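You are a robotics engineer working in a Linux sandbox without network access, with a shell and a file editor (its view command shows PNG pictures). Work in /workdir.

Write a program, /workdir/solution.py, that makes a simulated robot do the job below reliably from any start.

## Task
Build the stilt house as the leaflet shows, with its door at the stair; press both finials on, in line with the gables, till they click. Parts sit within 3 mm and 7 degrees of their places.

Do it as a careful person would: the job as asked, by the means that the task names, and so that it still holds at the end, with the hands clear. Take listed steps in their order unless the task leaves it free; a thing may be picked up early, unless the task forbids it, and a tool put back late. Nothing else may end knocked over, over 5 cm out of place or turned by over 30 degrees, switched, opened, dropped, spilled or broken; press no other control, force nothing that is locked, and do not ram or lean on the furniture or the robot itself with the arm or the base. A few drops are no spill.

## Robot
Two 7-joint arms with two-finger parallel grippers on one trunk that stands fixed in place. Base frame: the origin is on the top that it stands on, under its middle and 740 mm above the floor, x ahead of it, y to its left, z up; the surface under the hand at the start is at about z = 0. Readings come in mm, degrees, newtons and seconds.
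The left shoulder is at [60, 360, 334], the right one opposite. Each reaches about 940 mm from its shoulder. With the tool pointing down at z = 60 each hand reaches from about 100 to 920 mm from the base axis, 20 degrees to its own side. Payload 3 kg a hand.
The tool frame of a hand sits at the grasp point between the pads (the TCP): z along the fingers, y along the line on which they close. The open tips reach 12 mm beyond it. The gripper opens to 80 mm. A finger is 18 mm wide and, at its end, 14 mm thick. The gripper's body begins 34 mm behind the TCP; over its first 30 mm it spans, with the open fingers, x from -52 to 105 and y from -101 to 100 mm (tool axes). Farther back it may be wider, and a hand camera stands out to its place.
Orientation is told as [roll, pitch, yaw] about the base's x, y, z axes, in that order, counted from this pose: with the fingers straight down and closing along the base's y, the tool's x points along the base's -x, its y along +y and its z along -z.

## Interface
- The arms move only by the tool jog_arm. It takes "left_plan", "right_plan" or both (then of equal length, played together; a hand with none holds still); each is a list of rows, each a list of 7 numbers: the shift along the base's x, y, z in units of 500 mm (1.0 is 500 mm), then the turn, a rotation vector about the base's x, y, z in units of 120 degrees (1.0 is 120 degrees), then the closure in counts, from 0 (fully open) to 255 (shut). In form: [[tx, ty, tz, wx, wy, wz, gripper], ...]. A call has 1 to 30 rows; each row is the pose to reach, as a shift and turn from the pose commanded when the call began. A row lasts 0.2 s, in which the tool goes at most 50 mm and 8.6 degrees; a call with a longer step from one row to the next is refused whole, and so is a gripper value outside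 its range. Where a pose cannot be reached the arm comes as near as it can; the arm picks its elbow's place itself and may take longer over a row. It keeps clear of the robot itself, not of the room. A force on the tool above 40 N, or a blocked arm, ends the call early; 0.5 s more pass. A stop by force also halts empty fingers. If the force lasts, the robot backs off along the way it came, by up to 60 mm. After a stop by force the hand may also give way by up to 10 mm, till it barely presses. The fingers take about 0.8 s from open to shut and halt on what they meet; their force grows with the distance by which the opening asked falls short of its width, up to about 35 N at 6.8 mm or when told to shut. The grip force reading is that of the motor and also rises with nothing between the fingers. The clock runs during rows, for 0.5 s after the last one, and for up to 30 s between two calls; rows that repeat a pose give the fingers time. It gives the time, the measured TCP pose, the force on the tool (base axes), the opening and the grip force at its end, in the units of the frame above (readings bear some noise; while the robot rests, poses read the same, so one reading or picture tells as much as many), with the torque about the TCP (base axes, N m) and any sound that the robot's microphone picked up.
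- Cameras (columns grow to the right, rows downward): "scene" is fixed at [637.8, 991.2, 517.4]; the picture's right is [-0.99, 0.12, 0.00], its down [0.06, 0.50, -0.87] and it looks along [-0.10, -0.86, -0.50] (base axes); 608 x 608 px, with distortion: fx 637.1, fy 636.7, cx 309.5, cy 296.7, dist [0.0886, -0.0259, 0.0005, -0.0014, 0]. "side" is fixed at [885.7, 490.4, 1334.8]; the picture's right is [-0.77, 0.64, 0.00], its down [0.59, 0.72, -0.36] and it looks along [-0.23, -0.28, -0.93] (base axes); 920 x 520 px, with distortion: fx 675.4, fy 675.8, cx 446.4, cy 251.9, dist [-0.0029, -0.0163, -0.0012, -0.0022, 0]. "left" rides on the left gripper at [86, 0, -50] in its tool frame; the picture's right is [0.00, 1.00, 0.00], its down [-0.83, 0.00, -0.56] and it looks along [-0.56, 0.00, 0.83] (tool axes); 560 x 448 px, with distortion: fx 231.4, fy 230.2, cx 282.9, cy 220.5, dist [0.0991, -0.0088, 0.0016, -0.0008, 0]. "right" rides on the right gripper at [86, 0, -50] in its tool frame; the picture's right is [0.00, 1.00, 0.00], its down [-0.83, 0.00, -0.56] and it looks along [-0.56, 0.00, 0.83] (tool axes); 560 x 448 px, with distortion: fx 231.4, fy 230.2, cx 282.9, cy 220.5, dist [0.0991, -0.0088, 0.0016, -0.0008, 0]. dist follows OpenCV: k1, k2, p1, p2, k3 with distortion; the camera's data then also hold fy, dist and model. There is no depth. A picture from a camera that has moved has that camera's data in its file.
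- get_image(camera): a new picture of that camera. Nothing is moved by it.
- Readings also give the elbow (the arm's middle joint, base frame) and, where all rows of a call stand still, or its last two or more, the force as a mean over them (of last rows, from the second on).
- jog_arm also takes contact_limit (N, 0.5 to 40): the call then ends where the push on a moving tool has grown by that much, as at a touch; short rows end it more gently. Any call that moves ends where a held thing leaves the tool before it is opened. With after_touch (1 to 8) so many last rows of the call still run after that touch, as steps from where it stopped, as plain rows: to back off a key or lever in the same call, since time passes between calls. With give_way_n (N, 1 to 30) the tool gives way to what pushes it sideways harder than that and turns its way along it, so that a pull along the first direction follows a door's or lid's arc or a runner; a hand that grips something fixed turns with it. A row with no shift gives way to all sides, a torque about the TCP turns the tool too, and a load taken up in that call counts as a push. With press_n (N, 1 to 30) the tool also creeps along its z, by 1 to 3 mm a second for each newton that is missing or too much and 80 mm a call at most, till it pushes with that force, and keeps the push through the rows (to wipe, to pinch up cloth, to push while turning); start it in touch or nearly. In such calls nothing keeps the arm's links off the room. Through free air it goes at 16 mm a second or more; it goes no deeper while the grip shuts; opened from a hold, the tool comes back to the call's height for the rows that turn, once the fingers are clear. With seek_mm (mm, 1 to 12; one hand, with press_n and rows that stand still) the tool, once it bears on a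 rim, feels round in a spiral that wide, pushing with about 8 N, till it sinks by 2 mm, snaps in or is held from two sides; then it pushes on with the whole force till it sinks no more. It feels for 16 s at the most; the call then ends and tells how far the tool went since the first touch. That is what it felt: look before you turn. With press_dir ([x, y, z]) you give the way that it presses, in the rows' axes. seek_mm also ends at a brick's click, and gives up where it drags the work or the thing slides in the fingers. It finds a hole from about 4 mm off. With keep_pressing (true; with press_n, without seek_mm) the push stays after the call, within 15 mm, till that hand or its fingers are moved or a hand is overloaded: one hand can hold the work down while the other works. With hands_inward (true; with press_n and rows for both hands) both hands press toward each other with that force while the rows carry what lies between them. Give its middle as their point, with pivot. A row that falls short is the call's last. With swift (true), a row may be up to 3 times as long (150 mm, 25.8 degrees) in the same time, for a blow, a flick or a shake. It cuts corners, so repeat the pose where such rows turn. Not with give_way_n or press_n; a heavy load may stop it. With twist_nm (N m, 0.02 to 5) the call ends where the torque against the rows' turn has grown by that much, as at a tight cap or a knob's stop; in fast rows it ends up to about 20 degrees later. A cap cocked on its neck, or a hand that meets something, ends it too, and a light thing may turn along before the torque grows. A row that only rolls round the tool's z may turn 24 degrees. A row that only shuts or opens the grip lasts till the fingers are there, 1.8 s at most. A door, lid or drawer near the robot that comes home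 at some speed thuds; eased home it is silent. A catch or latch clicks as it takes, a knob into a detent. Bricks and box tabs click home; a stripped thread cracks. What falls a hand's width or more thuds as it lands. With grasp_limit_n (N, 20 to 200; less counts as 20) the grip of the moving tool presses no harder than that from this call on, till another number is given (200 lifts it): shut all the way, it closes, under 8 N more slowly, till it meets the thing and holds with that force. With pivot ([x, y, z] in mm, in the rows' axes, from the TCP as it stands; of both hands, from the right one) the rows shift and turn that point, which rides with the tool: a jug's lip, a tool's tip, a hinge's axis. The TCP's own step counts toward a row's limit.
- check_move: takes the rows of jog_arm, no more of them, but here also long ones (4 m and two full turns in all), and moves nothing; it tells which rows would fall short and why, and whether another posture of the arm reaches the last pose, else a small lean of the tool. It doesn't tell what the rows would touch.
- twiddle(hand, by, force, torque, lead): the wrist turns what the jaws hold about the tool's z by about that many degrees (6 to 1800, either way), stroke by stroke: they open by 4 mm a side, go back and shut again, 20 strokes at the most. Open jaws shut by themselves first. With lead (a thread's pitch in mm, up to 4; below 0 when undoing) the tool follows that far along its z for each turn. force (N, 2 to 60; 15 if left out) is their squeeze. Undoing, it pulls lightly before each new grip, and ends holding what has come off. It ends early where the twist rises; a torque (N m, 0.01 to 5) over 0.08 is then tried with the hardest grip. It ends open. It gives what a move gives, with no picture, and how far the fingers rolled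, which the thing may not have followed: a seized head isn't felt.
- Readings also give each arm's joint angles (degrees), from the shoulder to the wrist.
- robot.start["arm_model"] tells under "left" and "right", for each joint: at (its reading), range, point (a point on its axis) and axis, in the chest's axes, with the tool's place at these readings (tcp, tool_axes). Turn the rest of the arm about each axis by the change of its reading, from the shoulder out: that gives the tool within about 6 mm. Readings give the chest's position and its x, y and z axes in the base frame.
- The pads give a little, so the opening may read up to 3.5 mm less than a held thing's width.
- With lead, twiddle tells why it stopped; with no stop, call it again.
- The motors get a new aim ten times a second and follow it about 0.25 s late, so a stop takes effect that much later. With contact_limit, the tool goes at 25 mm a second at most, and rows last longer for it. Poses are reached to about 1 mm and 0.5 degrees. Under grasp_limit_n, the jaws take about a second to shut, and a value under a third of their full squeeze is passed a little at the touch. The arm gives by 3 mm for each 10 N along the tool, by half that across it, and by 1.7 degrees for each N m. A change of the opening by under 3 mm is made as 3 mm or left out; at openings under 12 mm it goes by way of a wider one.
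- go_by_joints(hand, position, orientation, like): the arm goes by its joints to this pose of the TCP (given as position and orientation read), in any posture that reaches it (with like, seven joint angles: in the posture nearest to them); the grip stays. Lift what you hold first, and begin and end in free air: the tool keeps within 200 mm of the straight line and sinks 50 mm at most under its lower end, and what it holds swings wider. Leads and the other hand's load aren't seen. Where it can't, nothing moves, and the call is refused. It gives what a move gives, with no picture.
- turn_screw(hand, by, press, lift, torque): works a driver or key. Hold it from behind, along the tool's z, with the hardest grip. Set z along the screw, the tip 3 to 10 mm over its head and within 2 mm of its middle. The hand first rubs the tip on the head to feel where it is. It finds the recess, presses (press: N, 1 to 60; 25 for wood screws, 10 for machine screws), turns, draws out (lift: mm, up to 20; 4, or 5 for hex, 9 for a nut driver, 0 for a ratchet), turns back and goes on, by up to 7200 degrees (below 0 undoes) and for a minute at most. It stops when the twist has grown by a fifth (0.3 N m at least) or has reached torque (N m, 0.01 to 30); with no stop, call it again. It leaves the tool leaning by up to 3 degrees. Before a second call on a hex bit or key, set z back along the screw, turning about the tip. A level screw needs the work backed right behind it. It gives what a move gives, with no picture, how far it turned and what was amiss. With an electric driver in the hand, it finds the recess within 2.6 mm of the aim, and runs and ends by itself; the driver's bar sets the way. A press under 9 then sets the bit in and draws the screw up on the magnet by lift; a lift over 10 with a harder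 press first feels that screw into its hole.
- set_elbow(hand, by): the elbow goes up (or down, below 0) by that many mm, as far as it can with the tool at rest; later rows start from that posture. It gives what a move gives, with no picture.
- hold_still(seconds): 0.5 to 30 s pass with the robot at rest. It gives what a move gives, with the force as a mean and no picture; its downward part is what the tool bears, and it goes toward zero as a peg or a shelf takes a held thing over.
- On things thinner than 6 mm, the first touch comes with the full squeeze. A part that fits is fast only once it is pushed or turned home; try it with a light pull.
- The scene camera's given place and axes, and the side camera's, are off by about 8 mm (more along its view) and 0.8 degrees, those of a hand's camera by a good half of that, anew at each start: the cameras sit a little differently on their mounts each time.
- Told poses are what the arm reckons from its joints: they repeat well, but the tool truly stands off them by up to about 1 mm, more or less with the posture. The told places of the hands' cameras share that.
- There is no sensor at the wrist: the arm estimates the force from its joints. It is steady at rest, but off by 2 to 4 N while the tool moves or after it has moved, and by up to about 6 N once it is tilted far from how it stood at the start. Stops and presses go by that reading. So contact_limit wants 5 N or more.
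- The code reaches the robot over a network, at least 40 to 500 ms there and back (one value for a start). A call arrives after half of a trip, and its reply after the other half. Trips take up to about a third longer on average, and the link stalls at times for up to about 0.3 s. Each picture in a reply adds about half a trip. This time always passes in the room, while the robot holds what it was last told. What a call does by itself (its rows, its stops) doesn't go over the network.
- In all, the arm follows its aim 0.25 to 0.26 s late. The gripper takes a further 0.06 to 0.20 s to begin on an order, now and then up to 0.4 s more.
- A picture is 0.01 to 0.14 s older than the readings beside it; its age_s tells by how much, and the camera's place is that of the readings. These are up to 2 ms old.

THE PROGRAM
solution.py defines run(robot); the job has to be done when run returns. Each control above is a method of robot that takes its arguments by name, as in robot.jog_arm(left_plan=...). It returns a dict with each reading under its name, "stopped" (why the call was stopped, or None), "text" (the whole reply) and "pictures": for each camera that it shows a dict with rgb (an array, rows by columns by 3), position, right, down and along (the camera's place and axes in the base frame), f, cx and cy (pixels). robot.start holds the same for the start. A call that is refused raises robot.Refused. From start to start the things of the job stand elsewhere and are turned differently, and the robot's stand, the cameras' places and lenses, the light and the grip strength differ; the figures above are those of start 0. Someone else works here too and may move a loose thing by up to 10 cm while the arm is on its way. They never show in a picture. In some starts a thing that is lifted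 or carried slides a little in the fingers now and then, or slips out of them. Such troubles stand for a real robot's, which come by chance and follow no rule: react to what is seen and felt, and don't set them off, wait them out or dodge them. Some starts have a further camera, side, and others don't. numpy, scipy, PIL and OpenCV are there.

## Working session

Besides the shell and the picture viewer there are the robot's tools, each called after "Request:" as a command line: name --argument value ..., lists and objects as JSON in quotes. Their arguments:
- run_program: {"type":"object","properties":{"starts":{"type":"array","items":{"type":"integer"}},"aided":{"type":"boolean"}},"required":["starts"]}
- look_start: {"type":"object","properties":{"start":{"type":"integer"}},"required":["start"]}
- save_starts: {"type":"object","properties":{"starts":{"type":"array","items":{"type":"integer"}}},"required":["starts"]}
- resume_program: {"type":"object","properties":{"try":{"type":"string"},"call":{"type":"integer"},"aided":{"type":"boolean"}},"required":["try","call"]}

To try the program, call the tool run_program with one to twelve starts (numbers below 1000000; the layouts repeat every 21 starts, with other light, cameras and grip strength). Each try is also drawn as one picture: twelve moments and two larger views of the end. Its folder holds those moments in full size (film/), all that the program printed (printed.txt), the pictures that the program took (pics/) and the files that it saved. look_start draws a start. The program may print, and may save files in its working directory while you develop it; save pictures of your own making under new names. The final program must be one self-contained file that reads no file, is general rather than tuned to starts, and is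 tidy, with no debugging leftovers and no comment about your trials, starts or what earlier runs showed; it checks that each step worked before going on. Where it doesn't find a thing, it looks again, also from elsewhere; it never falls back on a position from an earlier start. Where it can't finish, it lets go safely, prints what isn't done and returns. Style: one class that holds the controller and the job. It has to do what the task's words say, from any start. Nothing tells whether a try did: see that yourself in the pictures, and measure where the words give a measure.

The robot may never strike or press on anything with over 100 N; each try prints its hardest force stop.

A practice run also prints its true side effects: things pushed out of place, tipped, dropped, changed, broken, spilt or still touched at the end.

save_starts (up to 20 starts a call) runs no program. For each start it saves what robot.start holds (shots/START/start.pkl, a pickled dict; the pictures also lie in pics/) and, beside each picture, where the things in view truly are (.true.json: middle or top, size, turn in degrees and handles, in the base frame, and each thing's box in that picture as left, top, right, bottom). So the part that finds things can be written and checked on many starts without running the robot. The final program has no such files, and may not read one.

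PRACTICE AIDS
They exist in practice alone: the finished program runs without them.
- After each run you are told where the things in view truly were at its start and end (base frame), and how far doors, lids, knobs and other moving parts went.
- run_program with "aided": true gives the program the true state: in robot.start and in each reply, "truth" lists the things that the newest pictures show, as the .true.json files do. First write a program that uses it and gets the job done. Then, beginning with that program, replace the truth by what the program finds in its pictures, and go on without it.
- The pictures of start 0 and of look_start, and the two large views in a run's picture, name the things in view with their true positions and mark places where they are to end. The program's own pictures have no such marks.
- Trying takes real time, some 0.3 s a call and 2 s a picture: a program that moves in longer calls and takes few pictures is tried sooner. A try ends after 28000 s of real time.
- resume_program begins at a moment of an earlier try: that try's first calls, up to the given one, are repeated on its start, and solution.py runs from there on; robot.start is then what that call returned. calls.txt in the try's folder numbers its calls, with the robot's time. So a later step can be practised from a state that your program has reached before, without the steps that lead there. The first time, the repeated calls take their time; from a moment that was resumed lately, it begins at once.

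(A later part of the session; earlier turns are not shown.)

```bash
cd /workdir; cat src/p0_head.py src/p1_geometry.py src/p2_shapes.py
```

```text
"""Builds the stilt house with two arms and their hand cameras.

Every part is known by its shape. Its place is found by laying that shape over the pictures;
grips and ways are then chosen so that hands and arms stay clear of all that stands about.
Lengths are in mm, angles in degrees, and a pose is a 4 x 4 matrix in the base frame.
"""
import contextlib
import functools
import heapq
import itertools
from types import SimpleNamespace as Record

import cv2
import numpy as np
from numpy.linalg import inv, norm
from scipy.ndimage import maximum_filter, uniform_filter
from scipy.spatial import ConvexHull
from scipy.spatial.distance import cdist
from scipy.spatial.transform import Rotation


class StiltHouseBuilder:
    """The controller of both arms, and the job that it does."""

    HANDS = ("left", "right")
    TOOL_DOWN = np.diag([-1.0, 1.0, -1.0, 1.0])
    CAMERA_PLACE = np.array([86.0, 0.0, -50.0])
    # The ranges of hue and of saturation, and the most brightness, where the table counts as white.
    TINTS = {"any": (0, 0, 1, 0, 0), "grey": (-60, 300, 0, 0.16, 2), "pale": (28, 65, 0.12, 0.33, 2),
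             "green": (80, 135, 0.2, 1, 2), "teal": (140, 195, 0.2, 1, 2), "red": (-12, 12, 0.4, 1, 2),
             "clay": (8, 31, 0.28, 0.9, 2), "brown": (14, 62, 0.35, 0.8, 0.55),
             "tan": (30, 39.5, 0.3, 0.55, 2), "yellow": (38, 52, 0.36, 1, 2)}
    COLOURS = list(TINTS)
    DEPTH_GRID = 4
    RACKS = {"wall rack": ("window wall", "door wall", "gable", "gable"), "stilt rack": ("stilt",) * 4}
    FIXTURES = (*RACKS, "leaflet")
    # Whence each hand looks over its side: the point aimed at, distance, heading and dip.
    OUTLOOKS = {"right": [((500, -170, 0), 400, 10, 72), ((520, -170, 0), 400, 90, 65),
                          ((490, -130, 0), 420, 160, 58)],
                "left": [((580, 430, 0), 400, 0, 75), ((600, 450, 0), 400, -70, 80),
                         ((520, 200, 0), 420, -90, 70), ((320, 430, 0), 420, -170, 62),
                         ((330, 130, 50), 420, -160, 60)]}
    LEAST_MERIT = 0.3
    FAIR_COST = 150
    TRAVEL_GAP = 14.0
    FULL_OPENING = 80.0
    ROW_SHIFT, ROW_TURN = 45.0, 8.0

    def __init__(self, robot):
        self.robot = robot
        self.random = np.random.default_rng(0)
        self.shapes = self.make_shapes()
        self.arms = {hand: self.make_arm(hand) for hand in self.HANDS}
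        self.feet = self.foot_balls()
        self.things, self.missing, self.seats = [], [], []
        self.board = self.table = None
        self.clicked = False
        self.note_readings(robot.start)

    # ------------------------------------------------------------------ geometry

    @staticmethod
    def pose(place=(0, 0, 0), turn=(0, 0, 0)):
        """The pose with this place and this rotation vector; both may be stacks."""
        place, turn = np.broadcast_arrays(np.asarray(place, float), np.asarray(turn, float))
        result = np.zeros(place.shape[:-1] + (4, 4))
        result[..., :3, :3] = Rotation.from_rotvec(np.radians(turn)).as_matrix()
        result[..., :3, 3] = place
        result[..., 3, 3] = 1
        return result

    @staticmethod
    def carry(pose, points):
        """Points of a pose's own frame in the outer frame."""
        return points @ pose[:3, :3].T + pose[:3, 3]

    @staticmethod
    def difference(start, end):
        """The shift and the rotation vector that lead from one pose to another."""
        turn = cv2.Rodrigues(end[:3, :3] @ start[:3, :3].T)[0].ravel()
        return end[:3, 3] - start[:3, 3], np.degrees(turn)

    @staticmethod
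    def unit(vectors):
        return vectors / (norm(vectors, axis=-1, keepdims=True) + 1e-9)

    @staticmethod
    def lean(pose, axis=(0, 0, 1)):
        """The angle between a pose's z and an axis."""
        return np.degrees(np.arccos(np.clip(pose[:3, 2] @ axis, -1, 1)))

    def moved(self, pose, shift=(0, 0, 0), turn=(0, 0, 0)):
        """A pose turned about its own origin and shifted, both in the outer axes."""
        result = self.pose(turn=turn) @ pose
        result[..., :3, 3] = pose[..., :3, 3] + shift
        return result

    def raised(self, pose, height):
        return self.moved(pose, (0, 0, height))

    def spun(self, yaw):
        return self.pose(turn=(0, 0, yaw))

    @staticmethod
    def rectangle(x, y, width, height):
        return np.array([[-1, -1], [1, -1], [1, 1], [-1, 1]]) * (width / 2, height / 2) + (x, y)

    @staticmethod
    def oval(x, y, radii, corners=16):
        angles = np.arange(corners) * 2 * np.pi / corners
        return np.column_stack([np.cos(angles), np.sin(angles)]) * radii + (x, y)

    def rounded(self, width, height, radius):
        middles = self.rectangle(0, 0, width - 2 * radius, height - 2 * radius)
        points = np.vstack([self.oval(x, y, radius) for x, y in middles])
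        return points[ConvexHull(points).vertices]

    @staticmethod
    def on_plane(outline, level, axis=2):
        return np.insert(np.asarray(outline, float), axis, level, axis=1)

    def prism(self, outline, low, high, axis=2):
        return np.vstack([self.on_plane(outline, level, axis) for level in (low, high)])

    def turned(self, profile, x=0, y=0):
        """The corners of a round solid, from pairs of radius and height."""
        return np.vstack([self.on_plane(self.oval(x, y, radius), z) for radius, z in profile])

    @staticmethod
    def depth_in(planes, points):
        """How deep points lie in a convex solid; negative outside."""
        return -(planes[:, :3] @ points.T + planes[:, 3:]).max(axis=0)

    # ------------------------------------------------------------------ the parts' shapes

    def make_shape(self, solids, paint, lines=(), step=1.5, symmetry=1, **facts):
        """Samples the edges and the skin of a union of convex solids.

        paint names the colour at a point with a normal; lines are outlines on the faces,
        each with its face's normal; facts are kept with the shape.
        """
        hulls = [ConvexHull(corners) for corners in solids]
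        planes = [np.unique(hull.equations.round(4), axis=0) for hull in hulls]
        edges, skin = [], []
        for index, hull in enumerate(hulls):
            others = planes[:index] + planes[index + 1:]
            edges.append(self.outer_edges(hull, others, step))
            skin.append(self.outer_skin(hull, others, 2 * step))
        for outline, normal in lines:
            ends = np.roll(outline, -1, axis=0) if len(outline) > 2 else outline[1:]
            edges += [self.edge_samples(a, b, normal, normal, step) for a, b in zip(outline, ends)]
        edges, skin = (self.random.permutation(np.vstack(rows)) for rows in (edges, skin))
        colours = np.array([self.COLOURS.index(paint(row[:3], row[3:])) for row in skin])
        painted = np.nonzero(colours)[0]
        ranks = [np.count_nonzero(colours[:k] == colours[k]) for k in painted]
        spots = painted[np.argsort(ranks, kind="stable")]
        corners = np.vstack(solids)
        low, high = corners.min(axis=0), corners.max(axis=0)
        return Record(planes=planes, edges=edges, skin=skin[spots], colours=colours[spots],
                      corners=corners,
                      cloud=np.float32(np.vstack([corners, edges[:, :3], skin[:, :3]]).T.copy()),
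                      step=step,
                      middle=(low + high) / 2, half=(high - low) / 2,
                      radius=norm(high - low) / 2, grasps=None,
                      twins=[self.spun(360 * k / symmetry) for k in range(symmetry)], **facts)

    def edge_samples(self, start, end, normal, other_normal, step):
        """Rows of point, direction and the normals of the two faces that meet there."""
        count = max(1, round(norm(end - start) / step))
        points = start + np.outer((np.arange(count) + 0.5) / count, end - start)
        rest = np.concatenate([self.unit(end - start), normal, other_normal])
        return np.hstack([points, np.tile(rest, (count, 1))])

    def covered(self, solids, points):
        return np.any([self.depth_in(planes, points) > 0 for planes in solids]
                      + [np.zeros(len(points), bool)], axis=0)

    def outer_edges(self, hull, others, step):
        """A solid's edges, without those that are buried or where a face goes on flat."""
        normals, rows = hull.equations[:, :3], []
        for face, neighbours in enumerate(hull.neighbors):
            for corner, other in enumerate(neighbours):
                if other > face and normals[face] @ normals[other] < 0.9999:
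                    start, end = hull.points[np.delete(hull.simplices[face], corner)]
                    rows.append(self.edge_samples(start, end, normals[face], normals[other], step))
        rows = np.vstack(rows)
        points, first, second = rows[:, :3], rows[:, 6:9], rows[:, 9:]
        keep = ~(self.covered(others, points + 0.2 * first)
                 & self.covered(others, points + 0.2 * second))
        for face, other in ((first, second), (second, first)):
            beyond = points + 0.5 * self.unit(other - face * (face * other).sum(1)[:, None])
            keep &= (self.covered(others, beyond + 0.1 * face)
                     | ~self.covered(others, beyond - 0.1 * face))
        return rows[keep]

    def some_faces(self, hull, count):
        """Faces of a solid, drawn by lot in keeping with their sizes."""
        triangles = hull.points[hull.simplices]
        areas = norm(np.cross(*(triangles[:, k] - triangles[:, 0] for k in (1, 2))), axis=1)
        return self.random.choice(len(areas), count, p=areas / areas.sum())

    def outer_skin(self, hull, others, step):
        """Rows of point and normal, strewn over the free faces of a solid."""
        faces = self.some_faces(hull, int(hull.area / step ** 2))
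        shares = self.random.dirichlet((1, 1, 1), len(faces))
        points = np.einsum("nk,nkd->nd", shares, hull.points[hull.simplices[faces]])
        normals = hull.equations[faces, :3]
        return np.hstack([points, normals])[~self.covered(others, points + 0.2 * normals)]

    def make_shapes(self):
        return {"board": self.board_shape(), "stilt": self.stilt_shape(),
                "floor": self.floor_shape(), "window wall": self.wall_shape(door=False),
                "door wall": self.wall_shape(door=True), "gable": self.gable_shape(),
                "jar": self.jar_shape(), "stair": self.stair_shape(), "roof": self.roof_shape(),
                "finial": self.finial_shape(), "leaflet": self.leaflet_shape(),
                "stilt rack": self.rack_shape(178, 30, 18), "wall rack": self.rack_shape(197, 104, 16)}

    def rack_shape(self, length, width, height):
        solids = [self.prism(self.rectangle(0, 0, length, width), 4, height),
                  self.prism(self.rectangle(0, 0, length + 20, width + 20), 0, 4)]
        return self.make_shape(solids, lambda *_: "pale", step=2)

    def on_top(self, outlines, height):
        return [(self.on_plane(outline, height), np.array([0, 0, 1.0])) for outline in outlines]

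    def on_both_faces(self, outlines):
        return [(self.on_plane(outline, 2.5 * side, 1), np.array([0, side, 0.0]))
                for outline in outlines for side in (-1, 1)]

    def board_shape(self):
        holes = [self.rectangle(x, y, 12.4, 12.4) for x in (-44, 44) for y in (2, 44)]
        yard = self.oval(15.3, -60.9, (53.3, 30.5), 48)
        marks = [self.rectangle(0, -53.5, 33, 55), self.oval(47, -62, 10.4, 24)]
        marks += [np.array(pair) for pair in zip(yard, np.roll(yard, -1, axis=0))
                  if abs(pair[0][0] + pair[1][0]) > 36 or pair[0][1] < -60]

        def paint(point, normal):
            if normal[2] < 0.5:
                return "any"
            in_yard = norm((point[:2] - (15.3, -60.9)) / (53.3, 30.5)) < 1
            return "pale" if in_yard else "green"

        return self.make_shape([self.prism(self.rounded(190, 190, 11.6), 0, 18)], paint,
                               self.on_top(holes + marks, 18), step=3, colour="green")

    def stilt_shape(self):
        solids = [self.prism(self.rectangle(0, 0, 11.8, 11.8), 0, 60),
                  self.turned([(3.4, 60), (3.4, 68), (1.7, 71)])]
        return self.make_shape(solids, lambda point, _: "brown" if point[2] < 60.1 else "any",
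                               colour="brown", symmetry=4, pinches=[
                                   ((0, 0, z), axis, 12, (0, 8, 15)) for z in (50, 40, 18)
                                   for axis in np.eye(3)[:2]])

    def floor_shape(self):
        signs = list(itertools.product((-1, 1), repeat=2))
        holes = [self.oval(44 * x, 21 * y, 3.7, 12) for x, y in signs]
        holes += [self.rectangle(34 * x, 35.5 * y, 20.4, 5.4) for x, y in signs]
        holes += [self.rectangle(x, 0, 5.4, 36.4) for x in (-59.5, 59.5)]
        solids = [self.prism(self.rounded(142, 96, 3), 0, 8),
                  self.prism(self.rectangle(0, 0, 55.8, 5.8), 8, 36)]
        return self.make_shape(
            solids, lambda point, normal: "tan" if normal[2] > 0.5 and point[2] < 9 else "any",
            self.on_top(holes, 8), step=2.5, colour="tan", symmetry=2,
            pinches=[((x, 0, 24), (0, 1, 0), 6, (0, 5)) for x in (0, -15, 15)])

    def windows(self, places):
        return [self.rectangle(x, 28, *size) for x in places for size in ((22.5, 26.6), (16, 20))]

    def wall_shape(self, door):
        places = (-36, 36) if door else (-36, 0, 36)
        outlines = self.windows(places) + [[(-56, 45.6), (56, 45.6)]]
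        boards = [self.rectangle(0, 25, 111.8, 50)]
        if door:
            outlines += [[(x, 0), (x, 42)] for x in (-15.2, 15.2)] + [[(-15, 42), (15, 42)]]
            boards = [self.rectangle(x, 25, 43.9, 50) for x in (-33.95, 33.95)]
            boards.append(self.rectangle(0, 44.5, 24, 11))
        boards += [self.rectangle(x, -4, 20, 8) for x in (-34, 34)]

        def paint(point, normal):
            x, _, z = point
            framed = min(abs(x - place) for place in places) < 12 and abs(z - 28) < 14
            framed |= door and abs(x) < 16
            return "any" if framed or abs(normal[1]) < 0.5 or not 0 < z < 45 else "teal"

        return self.make_shape([self.prism(board, -2.5, 2.5, 1) for board in boards], paint,
                               self.on_both_faces(outlines), step=2, colour="teal", symmetry=2,
                               pinches=[((x, 0, 42), (0, 1, 0), 5, (0,))
                                        for x in (0, -18, 18, -45, 45)])

    def gable_shape(self):
        outline = [(-38.9, 0), (38.9, 0), (38.9, 50), (3, 93), (-3, 93), (-38.9, 50)]
        boards = [outline, self.rectangle(0, -4, 36, 8)]
        outlines = self.windows([0]) + [[(-39, 46.8), (39, 46.8)], [(-36, 52), (36, 52)]]

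        def paint(point, normal):
            x, _, z = point
            framed = abs(x) < 12 and abs(z - 28) < 14
            return "any" if framed or abs(normal[1]) < 0.5 or not 0 < z < 46 else "yellow"

        return self.make_shape([self.prism(board, -2.5, 2.5, 1) for board in boards], paint,
                               self.on_both_faces(outlines), step=2, colour="yellow", symmetry=2,
                               pinches=[((0, 0, z), (0, 1, 0), 5, (0,)) for z in (70, 78)])

    def jar_shape(self):
        profiles = ([(9.6, 0), (9.6, 5)], [(9.6, 5), (14.5, 16), (14.5, 23.5), (9.1, 30)],
                    [(9.1, 30), (10.6, 33)])
        return self.make_shape([self.turned(profile) for profile in profiles],
                               lambda _, normal: "clay" if abs(normal[2]) < 0.9 else "any",
                               self.on_top([self.oval(0, 0, 8)], 33), colour="clay", symmetry=24,
                               pinches=[((0, 0, 20), (x, y, 0), 29, (0, 5))
                                        for x, y in self.oval(0, 0, 1, 24)[:12]])

    def stair_shape(self):
        heights = 15 + 10.5 * np.arange(5)
        solids = [self.prism(self.rectangle(0, 10.8 * (k - 2), 32, 10.8), 0, height)
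                  for k, height in enumerate(heights)]
        return self.make_shape(solids, lambda _, normal: "grey" if normal[1] > -0.5 else "any",
                               colour="grey", pinches=[((0, y, z), (1, 0, 0), 32, (0, 6))
                                                       for y, z in ((8, 36), (0, 28), (16, 46))]
                               + [((0, 0, 10), (0, 1, 0), 54, (10, 16))])

    def roof_shape(self):
        solids = [self.prism([(-8, 60.8), (8, 60.8), (8, 82), (-8, 82)], -71, 71, 0)]
        for side in (-1, 1):
            slope = [(59.1 * side, 0), (53.9 * side, 0), (0, 64.1), (0, 70.3)]
            solids += [self.prism(slope, -71, 71, 0),
                       self.turned([(3, 82), (3, 88), (1.8, 90)], 57 * side)]

        def paint(point, normal):
            return "red" if point[2] < 82.1 and normal[2] > -0.1 else "any"

        return self.make_shape(solids, paint, step=2.5, colour="red", symmetry=2,
                               pinches=[((x, 0, 76), (0, 1, 0), 16, (0, 4)) for x in (0, -20, 20)])

    def finial_shape(self):
        solids = [self.prism(self.rectangle(0, 0, 16, 16), 0, 12)]
        for side in (-1, 1):
            along = np.array([side * np.sin(np.radians(35.5)), np.cos(np.radians(35.5))])
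            across = np.array([along[1], -along[0]])
            arm = [(0, 17.6) + along * a + across * b for a in (-8.5, 18.85) for b in (-2.25, 2.25)]
            solids.append(self.prism(arm, -2, 2, 0))
        socket = (self.on_plane(self.oval(0, 0, 3.15, 12), 0), np.array([0, 0, -1.0]))
        return self.make_shape(solids, lambda *_: "yellow", [socket], step=1, colour="yellow",
                               symmetry=2, pinches=[((0, 0, z), axis, 16, (3, 6, 9, 12))
                                                    for z in (9, 11) for axis in np.eye(3)[:2]]
                               + [((0, 0, 17), (0, 0, 1), 34, (6, 9, 12))])

    def leaflet_shape(self):
        solids = [self.prism([(-96, 0), (96, 0), (-55, 264), (-60, 264)], -210, 210, 1)]
        face = self.pose((96, 0, 0), (0, -29.8, 0)) @ self.pose(turn=(69.3, 69.3, 69.3))
        prints = [("red", 127, 56, 24), ("red", -25, 64, 12), ("red", 153, 149, 10),
                  ("green", -150, 228, 16), ("green", -50, 208, 14), ("green", -152, 116, 14),
                  ("green", 50, 206, 12), ("green", 152, 204, 10)]

        def paint(point, normal):
            place = self.carry(inv(face), point)[:2]
            gap, colour = min((norm(place - (x, y)) - size, tint) for tint, x, y, size in prints)
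            facing = normal @ face[:3, 2] > 0.9
            return colour if facing and gap < 0 else "grey" if facing and gap > 40 else "any"

        outlines = [self.rectangle(127, 47.5, 68, 69), self.rectangle(127.5, 56.5, 53, 43)]
        lines = [(self.carry(face, self.on_plane(outline, 0)), face[:3, 2]) for outline in outlines]
        return self.make_shape(solids, paint, lines, step=4, colour="red")
```

```bash
cd /workdir; cat src/p3_arm.py src/p4_motion.py src/p5_views.py
```

```text
    # ------------------------------------------------------------------ the arms

    def make_arm(self, hand):
        start = self.robot.start
        model = start["arm_model"][hand]
        chest = self.pose(start["chest position"])
        chest[:3, :3] = np.transpose(start["chest axes"])
        home = self.pose(model["tcp"])
        home[:3, :3] = Rotation.from_matrix(np.transpose(model["tool_axes"])).as_matrix()
        return Record(name=hand, at=np.array(model["at"]), limits=np.array(model["range"]),
                      points=self.carry(chest, np.array(model["point"])), home=chest @ home,
                      axes=self.unit(np.array(model["axis"]) @ chest[:3, :3].T),
                      eye=np.eye(4), sightings=[], bias=np.zeros(3), white=None,
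                      view=None, closure=0, load=None, grasp=None, width=0)

    def note_readings(self, reply):
        for hand, arm in self.arms.items():
            arm.told = self.pose(reply[f"{hand}_position"])
            arm.told[:3, :3] = Rotation.from_euler(
                "xyz", reply[f"{hand}_orientation"], degrees=True).as_matrix()
            arm.told = arm.told @ self.TOOL_DOWN
            arm.tool = self.moved(arm.told, arm.bias)
            arm.joints = np.array(reply[f"{hand}_joint angles"], float)
            arm.opening = reply[f"{hand}_gripper_width"]
            arm.force = np.array(reply[f"{hand}_wrist_force"], float)
            if arm.load:
                arm.load.pose = arm.tool @ arm.grasp

    def other(self, arm):
        return self.arms["left" if arm.name == "right" else "right"]

    @staticmethod
    def chain(arm, joints):
        """The tool's pose, and a point and the axis of each joint, at these angles."""
        turns = Rotation.from_rotvec(arm.axes * np.radians(joints - arm.at)[:, None]).as_matrix()
        link, points, axes = np.eye(4), np.empty((7, 3)), np.empty((7, 3))
        for k, turn in enumerate(turns):
            points[k] = link[:3, :3] @ arm.points[k] + link[:3, 3]
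            axes[k] = link[:3, :3] @ arm.axes[k]
            link[:3, :3] = link[:3, :3] @ turn
            link[:3, 3] = points[k] - link[:3, :3] @ arm.points[k]
        return link @ arm.home, points, axes

    def solve(self, arm, goal, joints, rounds=8):
        """Joint angles near the given ones that reach a pose, or None."""
        low, high = arm.limits[:, 0] + 2, arm.limits[:, 1] - 2
        for _ in range(rounds):
            tool, points, axes = self.chain(arm, joints)
            shift, turn = self.difference(tool, goal)
            if norm(shift) < 1 and norm(turn) < 0.5:
                return joints
            error = np.concatenate([shift / 300, np.radians(turn)])
            error *= min(1, 0.5 / norm(error))
            rates = np.hstack([np.cross(axes, tool[:3, 3] - points) / 300, axes]).T
            for _ in range(2):
                step = np.degrees(rates.T @ np.linalg.solve(rates @ rates.T + 1e-3 * np.eye(6),
                                                            error))
                stuck = ((joints <= low) & (step < 0)) | ((joints >= high) & (step > 0))
                if not stuck.any():
                    break
                rates[:, stuck] = 0
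            joints = np.clip(joints + step, low, high)
        return None

    def posture_for(self, arm, goal):
        """Joint angles for a pose, found from the plain posture that faces it."""
        x, y, _ = goal[:3, 3] - 200 * goal[:3, 2] - arm.points[0]
        joints = np.array([np.degrees(np.arctan2(y, x)) * arm.axes[0, 2], 10, 0, 125, 0, 45, 0])
        tool, _, axes = self.chain(arm, joints)
        twist = self.twist(tool, goal) * np.sign(axes[6, 2])
        middle = arm.limits[6].mean()
        joints[6] = np.clip((twist - middle + 180) % 360 - 180 + middle, *arm.limits[6])
        return self.solve(arm, goal, joints, rounds=25)

    @staticmethod
    def twist(start, end):
        """The part about the vertical of the turn between two poses."""
        turn = end[:2, :3] @ start[:2, :3].T
        return np.degrees(np.arctan2(turn[1, 0] - turn[0, 1], turn[0, 0] + turn[1, 1]))

    def link_balls(self, arm):
        """Rows of middle and radius that enclose the arm from its elbow to its flange."""
        tool, points, axes = self.chain(arm, arm.joints)
        elbow, wrist, flange = points[3], points[4], points[6]
        back = axes[4] * np.sign(axes[4] @ (elbow - wrist))
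        balls = [(*points[2], 72), (*elbow, 75), (*wrist, 56)]
        balls += [(*(wrist + back * length), 60) for length in (90, 170, 250, 330)]
        balls += [(*(wrist + back * length + axes[5] * side), 52)
                  for length in (0, 80) for side in (-70, 70)]
        balls += [(*(flange - tool[:3, 2] * length), 52) for length in (50, 105, 145)]
        return np.array(balls)

    def foot_balls(self):
        """Rows of middle and radius that enclose the columns under both shoulders."""
        return np.array([(x + ahead, y, z, radius) for x, y, _ in
                         (arm.points[0] for arm in self.arms.values())
                         for ahead, z, radius in ((-25, 20, 105), (0, 110, 70), (0, 190, 68),
                                                  (0, 260, 75), (0, 335, 125))])

    def arm_balls(self, arm):
        """Rows of middle and radius that enclose the arm with its hand and its load."""
        hand = np.array([(0, -70, -70, 52), (0, 0, -70, 58), (0, 70, -70, 52), (0, 0, -130, 90),
                         (85, 0, -55, 30), (0, -35, -10, 38), (0, 35, -10, 38)], float)
        if arm.load:
            hand = np.vstack([hand, [*self.carry(arm.grasp, arm.load.shape.middle),
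                                     arm.load.shape.radius]])
        hand[:, :3] = self.carry(arm.tool, hand[:, :3])
        return np.vstack([self.link_balls(arm), hand])

    @staticmethod
    def hand_boxes(opening):
        """The hand in its tool frame as boxes by two corners; the first four are the fingers."""
        half = opening / 2
        return np.array([[(-9.5, half, -10), (9.5, half + 15, 12)],
                         [(-9.5, -half - 15, -10), (9.5, -half, 12)],
                         [(-11, half, -36), (11, half + 26, -10)],
                         [(-11, -half - 26, -36), (11, -half, -10)],
                         [(-21, -102, -52), (21, 102, -34)],
                         [(-32, -104, -105), (32, 104, -52)],
                         [(-53, -18, -88), (-27, 18, -37)],
                         [(70, -16, -75), (106, 16, -35)],
                         [(30, -8, -95), (75, 8, -55)],
                         [(-70, -88, -160), (70, 88, -105)]], float)

    # ------------------------------------------------------------------ moving

    def rows(self, arm, poses):
        """The rows that lead a tool from where it stands through these poses."""
        return [[*(shift / 500).tolist(), *(turn / 120).tolist(), arm.closure]
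                for shift, turn in (self.difference(arm.tool, pose) for pose in poses)]

    def line(self, start, end, step=ROW_SHIFT):
        """Poses a row apart on the straight way between two poses."""
        shift, turn = self.difference(start, end)
        count = int(max(norm(shift) / step, norm(turn) / self.ROW_TURN)) + 1
        return [self.moved(start, shift * k / count, turn * k / count) for k in range(1, count + 1)]

    def note_move(self, arm, reply):
        """Takes in the reply to a move. Tells whether the move went to its end."""
        self.note_readings(reply)
        self.clicked |= any(sound in str(reply.get("heard")) for sound in ("snap", "click"))
        if arm.load and arm.opening < arm.width - 3.5:
            self.lose(arm.load, "has left the fingers")
        return not reply["stopped"] and "out of reach" not in reply["text"]

    def jog(self, arm, poses, **options):
        """Leads a tool through poses. Tells whether it went to their end without a stop."""
        for first in range(0, len(poses), 20):
            plan = {f"{arm.name}_plan": self.rows(arm, poses[first:first + 20])}
            if not self.note_move(arm, self.robot.jog_arm(**plan, **options)):
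                return False
        return True

    def change_posture(self, arm, joints):
        """Brings an arm into another posture, with its tool where it is."""
        turn = Rotation.from_matrix((arm.told @ self.TOOL_DOWN)[:3, :3])
        try:
            return self.note_move(arm, self.robot.go_by_joints(
                hand=arm.name, position=arm.told[:3, 3].tolist(),
                orientation=turn.as_euler("xyz", degrees=True).tolist(), like=joints.tolist()))
        except self.robot.Refused:
            return False

    def glide(self, arm, goal, step=ROW_SHIFT, **options):
        return self.jog(arm, self.line(arm.tool, goal, step), **options)

    def set_opening(self, arm, opening):
        arm.closure = int(round(255 * (1 - min(opening, self.FULL_OPENING) / self.FULL_OPENING)))
        self.jog(arm, [arm.tool])

    def arc(self, arm, start, end, twist):
        """Poses a row apart on a way round the shoulder, turning about the vertical by twist."""
        centre = arm.points[0, :2]
        near, far = (complex(*(pose[:2, 3] - centre)) for pose in (start, end))
        sweep = np.angle(far / near)
        _, swing = self.difference(start, self.moved(end, turn=(0, 0, -twist)))
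        rise = end[2, 3] - start[2, 3]
        length = norm([abs(far) - abs(near), sweep * max(abs(near), abs(far)), rise])
        count = int(max(length / self.ROW_SHIFT, norm([twist, norm(swing)]) / self.ROW_TURN)) + 1
        poses = []
        for share in np.arange(1, count + 1) / count:
            place = near * np.exp(1j * sweep * share) * (1 + (abs(far / near) - 1) * share) - near
            poses.append(self.moved(self.moved(start, turn=swing * share),
                                    (place.real, place.imag, rise * share), (0, 0, twist * share)))
        return poses

    def view_pose(self, target, distance, heading, dip):
        """The tool pose from which the camera looks at a point along a heading, dipping by dip."""
        tool = self.spun(heading) @ self.pose(turn=(0, dip - 56, 0)) @ self.TOOL_DOWN
        camera = np.array([86, 0, -50]) + distance * np.array([-0.56, 0, 0.83])
        return self.moved(tool, np.asarray(target) - tool[:3, :3] @ camera)

    # ------------------------------------------------------------------ pictures

    def look(self, arm):
        return self.make_view(arm, self.robot.get_image(camera=arm.name)["pictures"][arm.name])

    def make_view(self, arm, picture):
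        told = self.pose(picture["position"])
        axes = [picture[name] for name in ("right", "down", "along")]
        told[:3, :3] = Rotation.from_matrix(np.transpose(axes)).as_matrix()
        self.note_camera(arm, told)
        arm.view = Record(arm=arm, told=told, tool=arm.tool, offset=np.eye(4), play=0.0, maps=None,
                          image=cv2.GaussianBlur(picture["rgb"].astype(np.float32), (0, 0), 0.5),
                          focus=np.array([picture["f"], picture["fy"]]), lens=picture["dist"],
                          centre=np.array([picture["cx"], picture["cy"]]),
                          **self.shades(arm, self.other(arm)))
        return arm.view

    def shades(self, arm, other):
        """The robot's own parts that may hide things from an arm's camera."""
        balls = [self.link_balls(arm)[:7], self.link_balls(other), self.feet]
        hands = [(arm.tool, self.box_planes(self.hand_boxes(arm.opening)[:7])),
                 (other.tool, self.box_planes(self.hand_boxes(other.opening)))]
        return {"balls": np.vstack(balls), "hands": hands}

    def imagined_view(self, arm, other):
        """The view, without its picture, that an arm would have with both arms standing so."""
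        return self.changed(arm.view, told=arm.tool @ inv(arm.view.tool) @ arm.view.told,
                            offset=np.eye(4), **self.shades(arm, other))

    def note_camera(self, arm, camera):
        """Takes the tool's pose from that of its camera, which is told more exactly."""
        arm.sightings.append((arm.told, camera))
        system = [np.hstack([tool[:3, :3], np.eye(3)]) for tool, _ in arm.sightings[:10]]
        gaps = [seen[:3, 3] - tool[:3, 3] for tool, seen in arm.sightings[:10]]
        system += [np.diag([0.02] * 3 + [0.5] * 3)]
        gaps += [0.02 * self.CAMERA_PLACE, np.zeros(3)]
        mount = np.linalg.lstsq(np.vstack(system), np.concatenate(gaps), rcond=None)[0][:3]
        arm.bias = camera[:3, 3] - self.carry(arm.told, mount)
        arm.tool = self.moved(arm.told, arm.bias)

    @staticmethod
    def box_planes(boxes):
        normals = np.vstack([np.eye(3), -np.eye(3)])
        return [np.column_stack([normals, np.concatenate([-high, low])]) for low, high in boxes]

    @staticmethod
    def camera(view):
        return view.told @ view.arm.eye @ view.offset

    @staticmethod
    def project(view, points):
        """Pixels of points in a camera's own frame; far outside for those out of its sight."""
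        depth = np.maximum(points[..., 2], 1e-3)
        x, y = points[..., 0] / depth, points[..., 1] / depth
        square = np.minimum(x * x + y * y, 3)
        k1, k2, p1, p2, k3, fx, fy, cx, cy = np.r_[view.lens, view.focus, view.centre].tolist()
        stretch = 1 + square * (k1 + square * (k2 + square * k3)) + 2 * (p2 * x + p1 * y)
        columns = np.where(square < 3, (x * stretch + p2 * square) * fx + cx, -1e4)
        return np.stack([columns, (y * stretch + p1 * square) * fy + cy], axis=-1)

    @staticmethod
    def in_picture(view, pixels, rim=4):
        height, width = view.image.shape[:2]
        x, y = pixels[..., 0], pixels[..., 1]
        return (x > rim) & (y > rim) & (x < width - 1 - rim) & (y < height - 1 - rim)

    @staticmethod
    def ball_entry(balls, origin, ends):
        """The share of each way from the origin at which it first enters one of the balls."""
        ways, middles = ends - origin, balls[:, :3] - origin
        squares, along = (ways * ways) @ np.ones(3), middles @ ways.T
        room = along ** 2 - np.outer(norm(middles, axis=1) ** 2 - balls[:, 3] ** 2, squares)
        entry = (along - np.sqrt(np.maximum(room, 0))) / squares
        return np.where((room > 0) & (entry > 0), entry, np.inf).min(axis=0)

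    def solid_entry(self, pose, solids, origin, ends):
        """The share of each way from the origin at which it first enters one of the solids."""
        ways, origin = ((ends - origin) @ pose[:3, :3]).T, self.carry(inv(pose), origin)
        first = np.full(len(ends), np.inf)
        for planes in solids:
            rates = planes[:, :3] @ ways + 1e-9
            shares = -(planes[:, :3] @ origin + planes[:, 3] + 0.15)[:, None] / rates
            entry = np.where(rates < 0, shares, -np.inf).max(axis=0)
            hit = (entry > 0) & (entry < np.where(rates > 0, shares, np.inf).min(axis=0))
            first = np.where(hit, np.minimum(first, entry), first)
        return first

    def sight(self, view, points, things):
        """The share of each line of sight to these points that is free; over 1 where all is."""
        origin = self.camera(view)[:3, 3]
        free = self.ball_entry(view.balls, origin, points)
        for pose, solids in view.hands:
            free = np.minimum(free, self.solid_entry(pose, solids, origin, points))
        return np.minimum(free, self.free_share(origin, points, things))

    def free_share(self, origin, points, things):
        """The share of each way from the origin to a point at which it first enters a thing."""
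        free = np.full(len(points), np.inf)
        for thing in things:
            ball = np.append(self.middle(thing), thing.shape.radius)
            near = self.ball_entry(ball[None], origin, points) < 1
            near |= norm(ball[:3] - origin) < ball[3]
            if near.any():
                entry = self.solid_entry(thing.pose, thing.shape.planes, origin, points[near])
                free[near] = np.minimum(free[near], entry)
        return free

    def middle(self, thing):
        return self.carry(thing.pose, thing.shape.middle)

    # ------------------------------------------------------------------ laying shapes over edges

    @staticmethod
    def facing(points, normals, origins):
        """About the cosine between each normal and the way from its point to each origin."""
        distances = norm(origins - points.mean(axis=0), axis=-1, keepdims=True)
        return (origins @ normals.T - (points * normals).sum(axis=1)) / distances

    def shown(self, edges, origins):
        """Which edges show from these places: outlines, sharp creases and painted lines."""
        first, second = (self.facing(edges[:, :3], edges[:, k:k + 3], origins) for k in (6, 9))
        bend = (edges[:, 6:9] * edges[:, 9:]).sum(axis=1)
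        marked = (bend < 0.8) | (bend > 0.9999)
        return ((first > 0) != (second > 0)) | (marked & (np.minimum(first, second) > 0.1))

    def visible_edges(self, view, thing, others):
        """Edge points of a thing in the camera's frame, with pixels, normals and weights."""
        seen, edges = inv(self.camera(view)) @ thing.pose, thing.shape.edges
        edges = edges[self.shown(edges, inv(seen)[:3, 3])]
        edges = edges[self.in_picture(view, self.project(view, self.carry(seen, edges[:, :3])))]
        edges = edges[self.sight(view, self.carry(thing.pose, edges[:, :3]), others) > 1]
        points = self.carry(seen, edges[:, :3])
        pixels = self.project(view, points)
        along = self.project(view, points + 0.1 * edges[:, 3:6] @ seen[:3, :3].T) - pixels
        weights = np.minimum(norm(along, axis=1) * 10 * thing.shape.step / 2, 1)
        return points, pixels, self.unit(along)[:, ::-1] * (-1, 1), weights

    @staticmethod
    def nearest_edge(view, pixels, normals, reach):
        """How far along each normal the picture's nearest good edge lies, and its strength."""
        steps = np.arange(-reach - 1, reach + 1.01, 0.5)
        profile = 0
        for aside in (-1, 0, 1):
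            places = pixels + aside * normals[:, ::-1] * (1, -1)
            places = (places[:, None] + normals[:, None] * steps[:, None]).astype(np.float32)
            profile = profile + cv2.remap(view.image, places, None, cv2.INTER_CUBIC,
                                          borderMode=cv2.BORDER_REPLICATE) / 3
        slope = norm(profile[:, 2:] - profile[:, :-2], axis=2)
        before, here, after, steps = slope[:, :-2], slope[:, 1:-1], slope[:, 2:], steps[2:-2]
        merit = here * ((here >= after) & (here > before)) * np.exp(-1.4 * (steps / reach) ** 2)
        best = np.arange(len(merit)), merit.argmax(axis=1)
        curve = np.minimum((before - 2 * here + after)[best], -1e-6)
        found = merit[best] > 0
        return (steps[best[1]] + 0.25 * (before - after)[best] / curve) * found, here[best] * found

    def edge_equations(self, view, thing, pivot, others, reach):
        """How edge pixels move with a thing and with the camera, how far they should, how surely."""
        points, pixels, normals, weights = self.visible_edges(view, thing, others)
        if len(points) < 5:
            return None
        gaps, strengths = self.nearest_edge(view, pixels, normals, reach)
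        weights *= np.clip((strengths - 3) / 15, 0, 1) / (1 + (gaps / (0.3 * reach)) ** 2) ** 2
        rates = np.column_stack([((self.project(view, points + 0.01 * axis) - pixels)
                                  * normals).sum(axis=1) * 100 for axis in np.eye(3)])
        camera = self.camera(view)
        outer = rates @ camera[:3, :3].T
        levers = self.carry(camera, points) - pivot
        return (np.hstack([outer, np.radians(np.cross(levers, outer))]),
                -np.hstack([rates, np.radians(np.cross(points, rates))]),
                gaps, weights / (0.4 + 0.15 * reach) ** 2)

    def fit(self, views, groups, reaches=(4, 3, 2, 1.5, 1.5), eyes=()):
        """Moves groups of things until their edges lie on those of the pictures.

        Each group comes with its spread, by which it may well be off. Each view may move by about
        its play, and the cameras of the arms in eyes may move on their mounts.
        """
        things = [thing for group, _ in groups for thing in group]
        others = things + self.without(self.things, things)
        spreads = [spread for _, spread in groups] + [self.spread((6, 6, 12), 1.5)] * len(eyes)
        spreads += [self.spread(view.play, view.play / 6) for view in views]
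        starts = [[thing.pose for thing in group] for group, _ in groups]
        mounts = [arm.eye for arm in eyes]
        values = np.array([np.zeros(6)] * (len(groups) + len(eyes))
                          + [np.linalg.pinv(spread) @ np.r_[self.difference(np.eye(4), view.offset)]
                             for view, spread in zip(views, spreads[-len(views):])])
        for reach in reaches:
            system, pull = np.eye(values.size), -values.ravel()
            for slot, view in enumerate(views, len(groups) + len(eyes)):
                slots = [slot] + [k for k, arm in enumerate(eyes, len(groups)) if arm is view.arm]
                for index, (group, _) in enumerate(groups):
                    for by_group, by_camera, gaps, weights in filter(None, (
                            self.edge_equations(view, thing, group[0].pose[:3, 3], others, reach)
                            for thing in group)):
                        rows = np.hstack([by_group @ spreads[index]]
                                         + [by_camera @ spreads[k] for k in slots])
                        columns = np.concatenate([6 * k + np.arange(6) for k in [index] + slots])
                        system[np.ix_(columns, columns)] += rows.T @ (rows * weights[:, None])
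                        pull[columns] += rows.T @ (weights * gaps)
            values += np.linalg.solve(system, pull).reshape(-1, 6)
            changes = iter(np.split(spread @ value, 2) for spread, value in zip(spreads, values))
            for (group, _), poses in zip(groups, starts):
                motion = self.moved(poses[0], *next(changes)) @ inv(poses[0])
                for thing, pose in zip(group, poses):
                    thing.pose = motion @ pose
            for arm, mount in zip(eyes, mounts):
                arm.eye = mount @ self.pose(*next(changes))
            for view in views:
                view.offset = self.pose(*next(changes))

    @staticmethod
    def spread(shifts, turns, axes=np.eye(4)):
        """Likely shifts and turns along and about a pose's axes, as the columns of a matrix."""
        sizes = np.concatenate([np.broadcast_to(shifts, 3), np.broadcast_to(turns, 3)])
        return np.kron(np.eye(2), axes[:3, :3]) * sizes

    @staticmethod
    def without(things, left_out):
        return [thing for thing in things if not any(thing is each for each in left_out)]

    @staticmethod
    def changed(record, **changes):
        """A copy of a record with some fields changed, for trying things out."""
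        return Record(**{**vars(record), **changes})

    def make_thing(self, kind, pose):
        return Record(kind=kind, shape=self.shapes[kind], pose=pose, seat=None)
```

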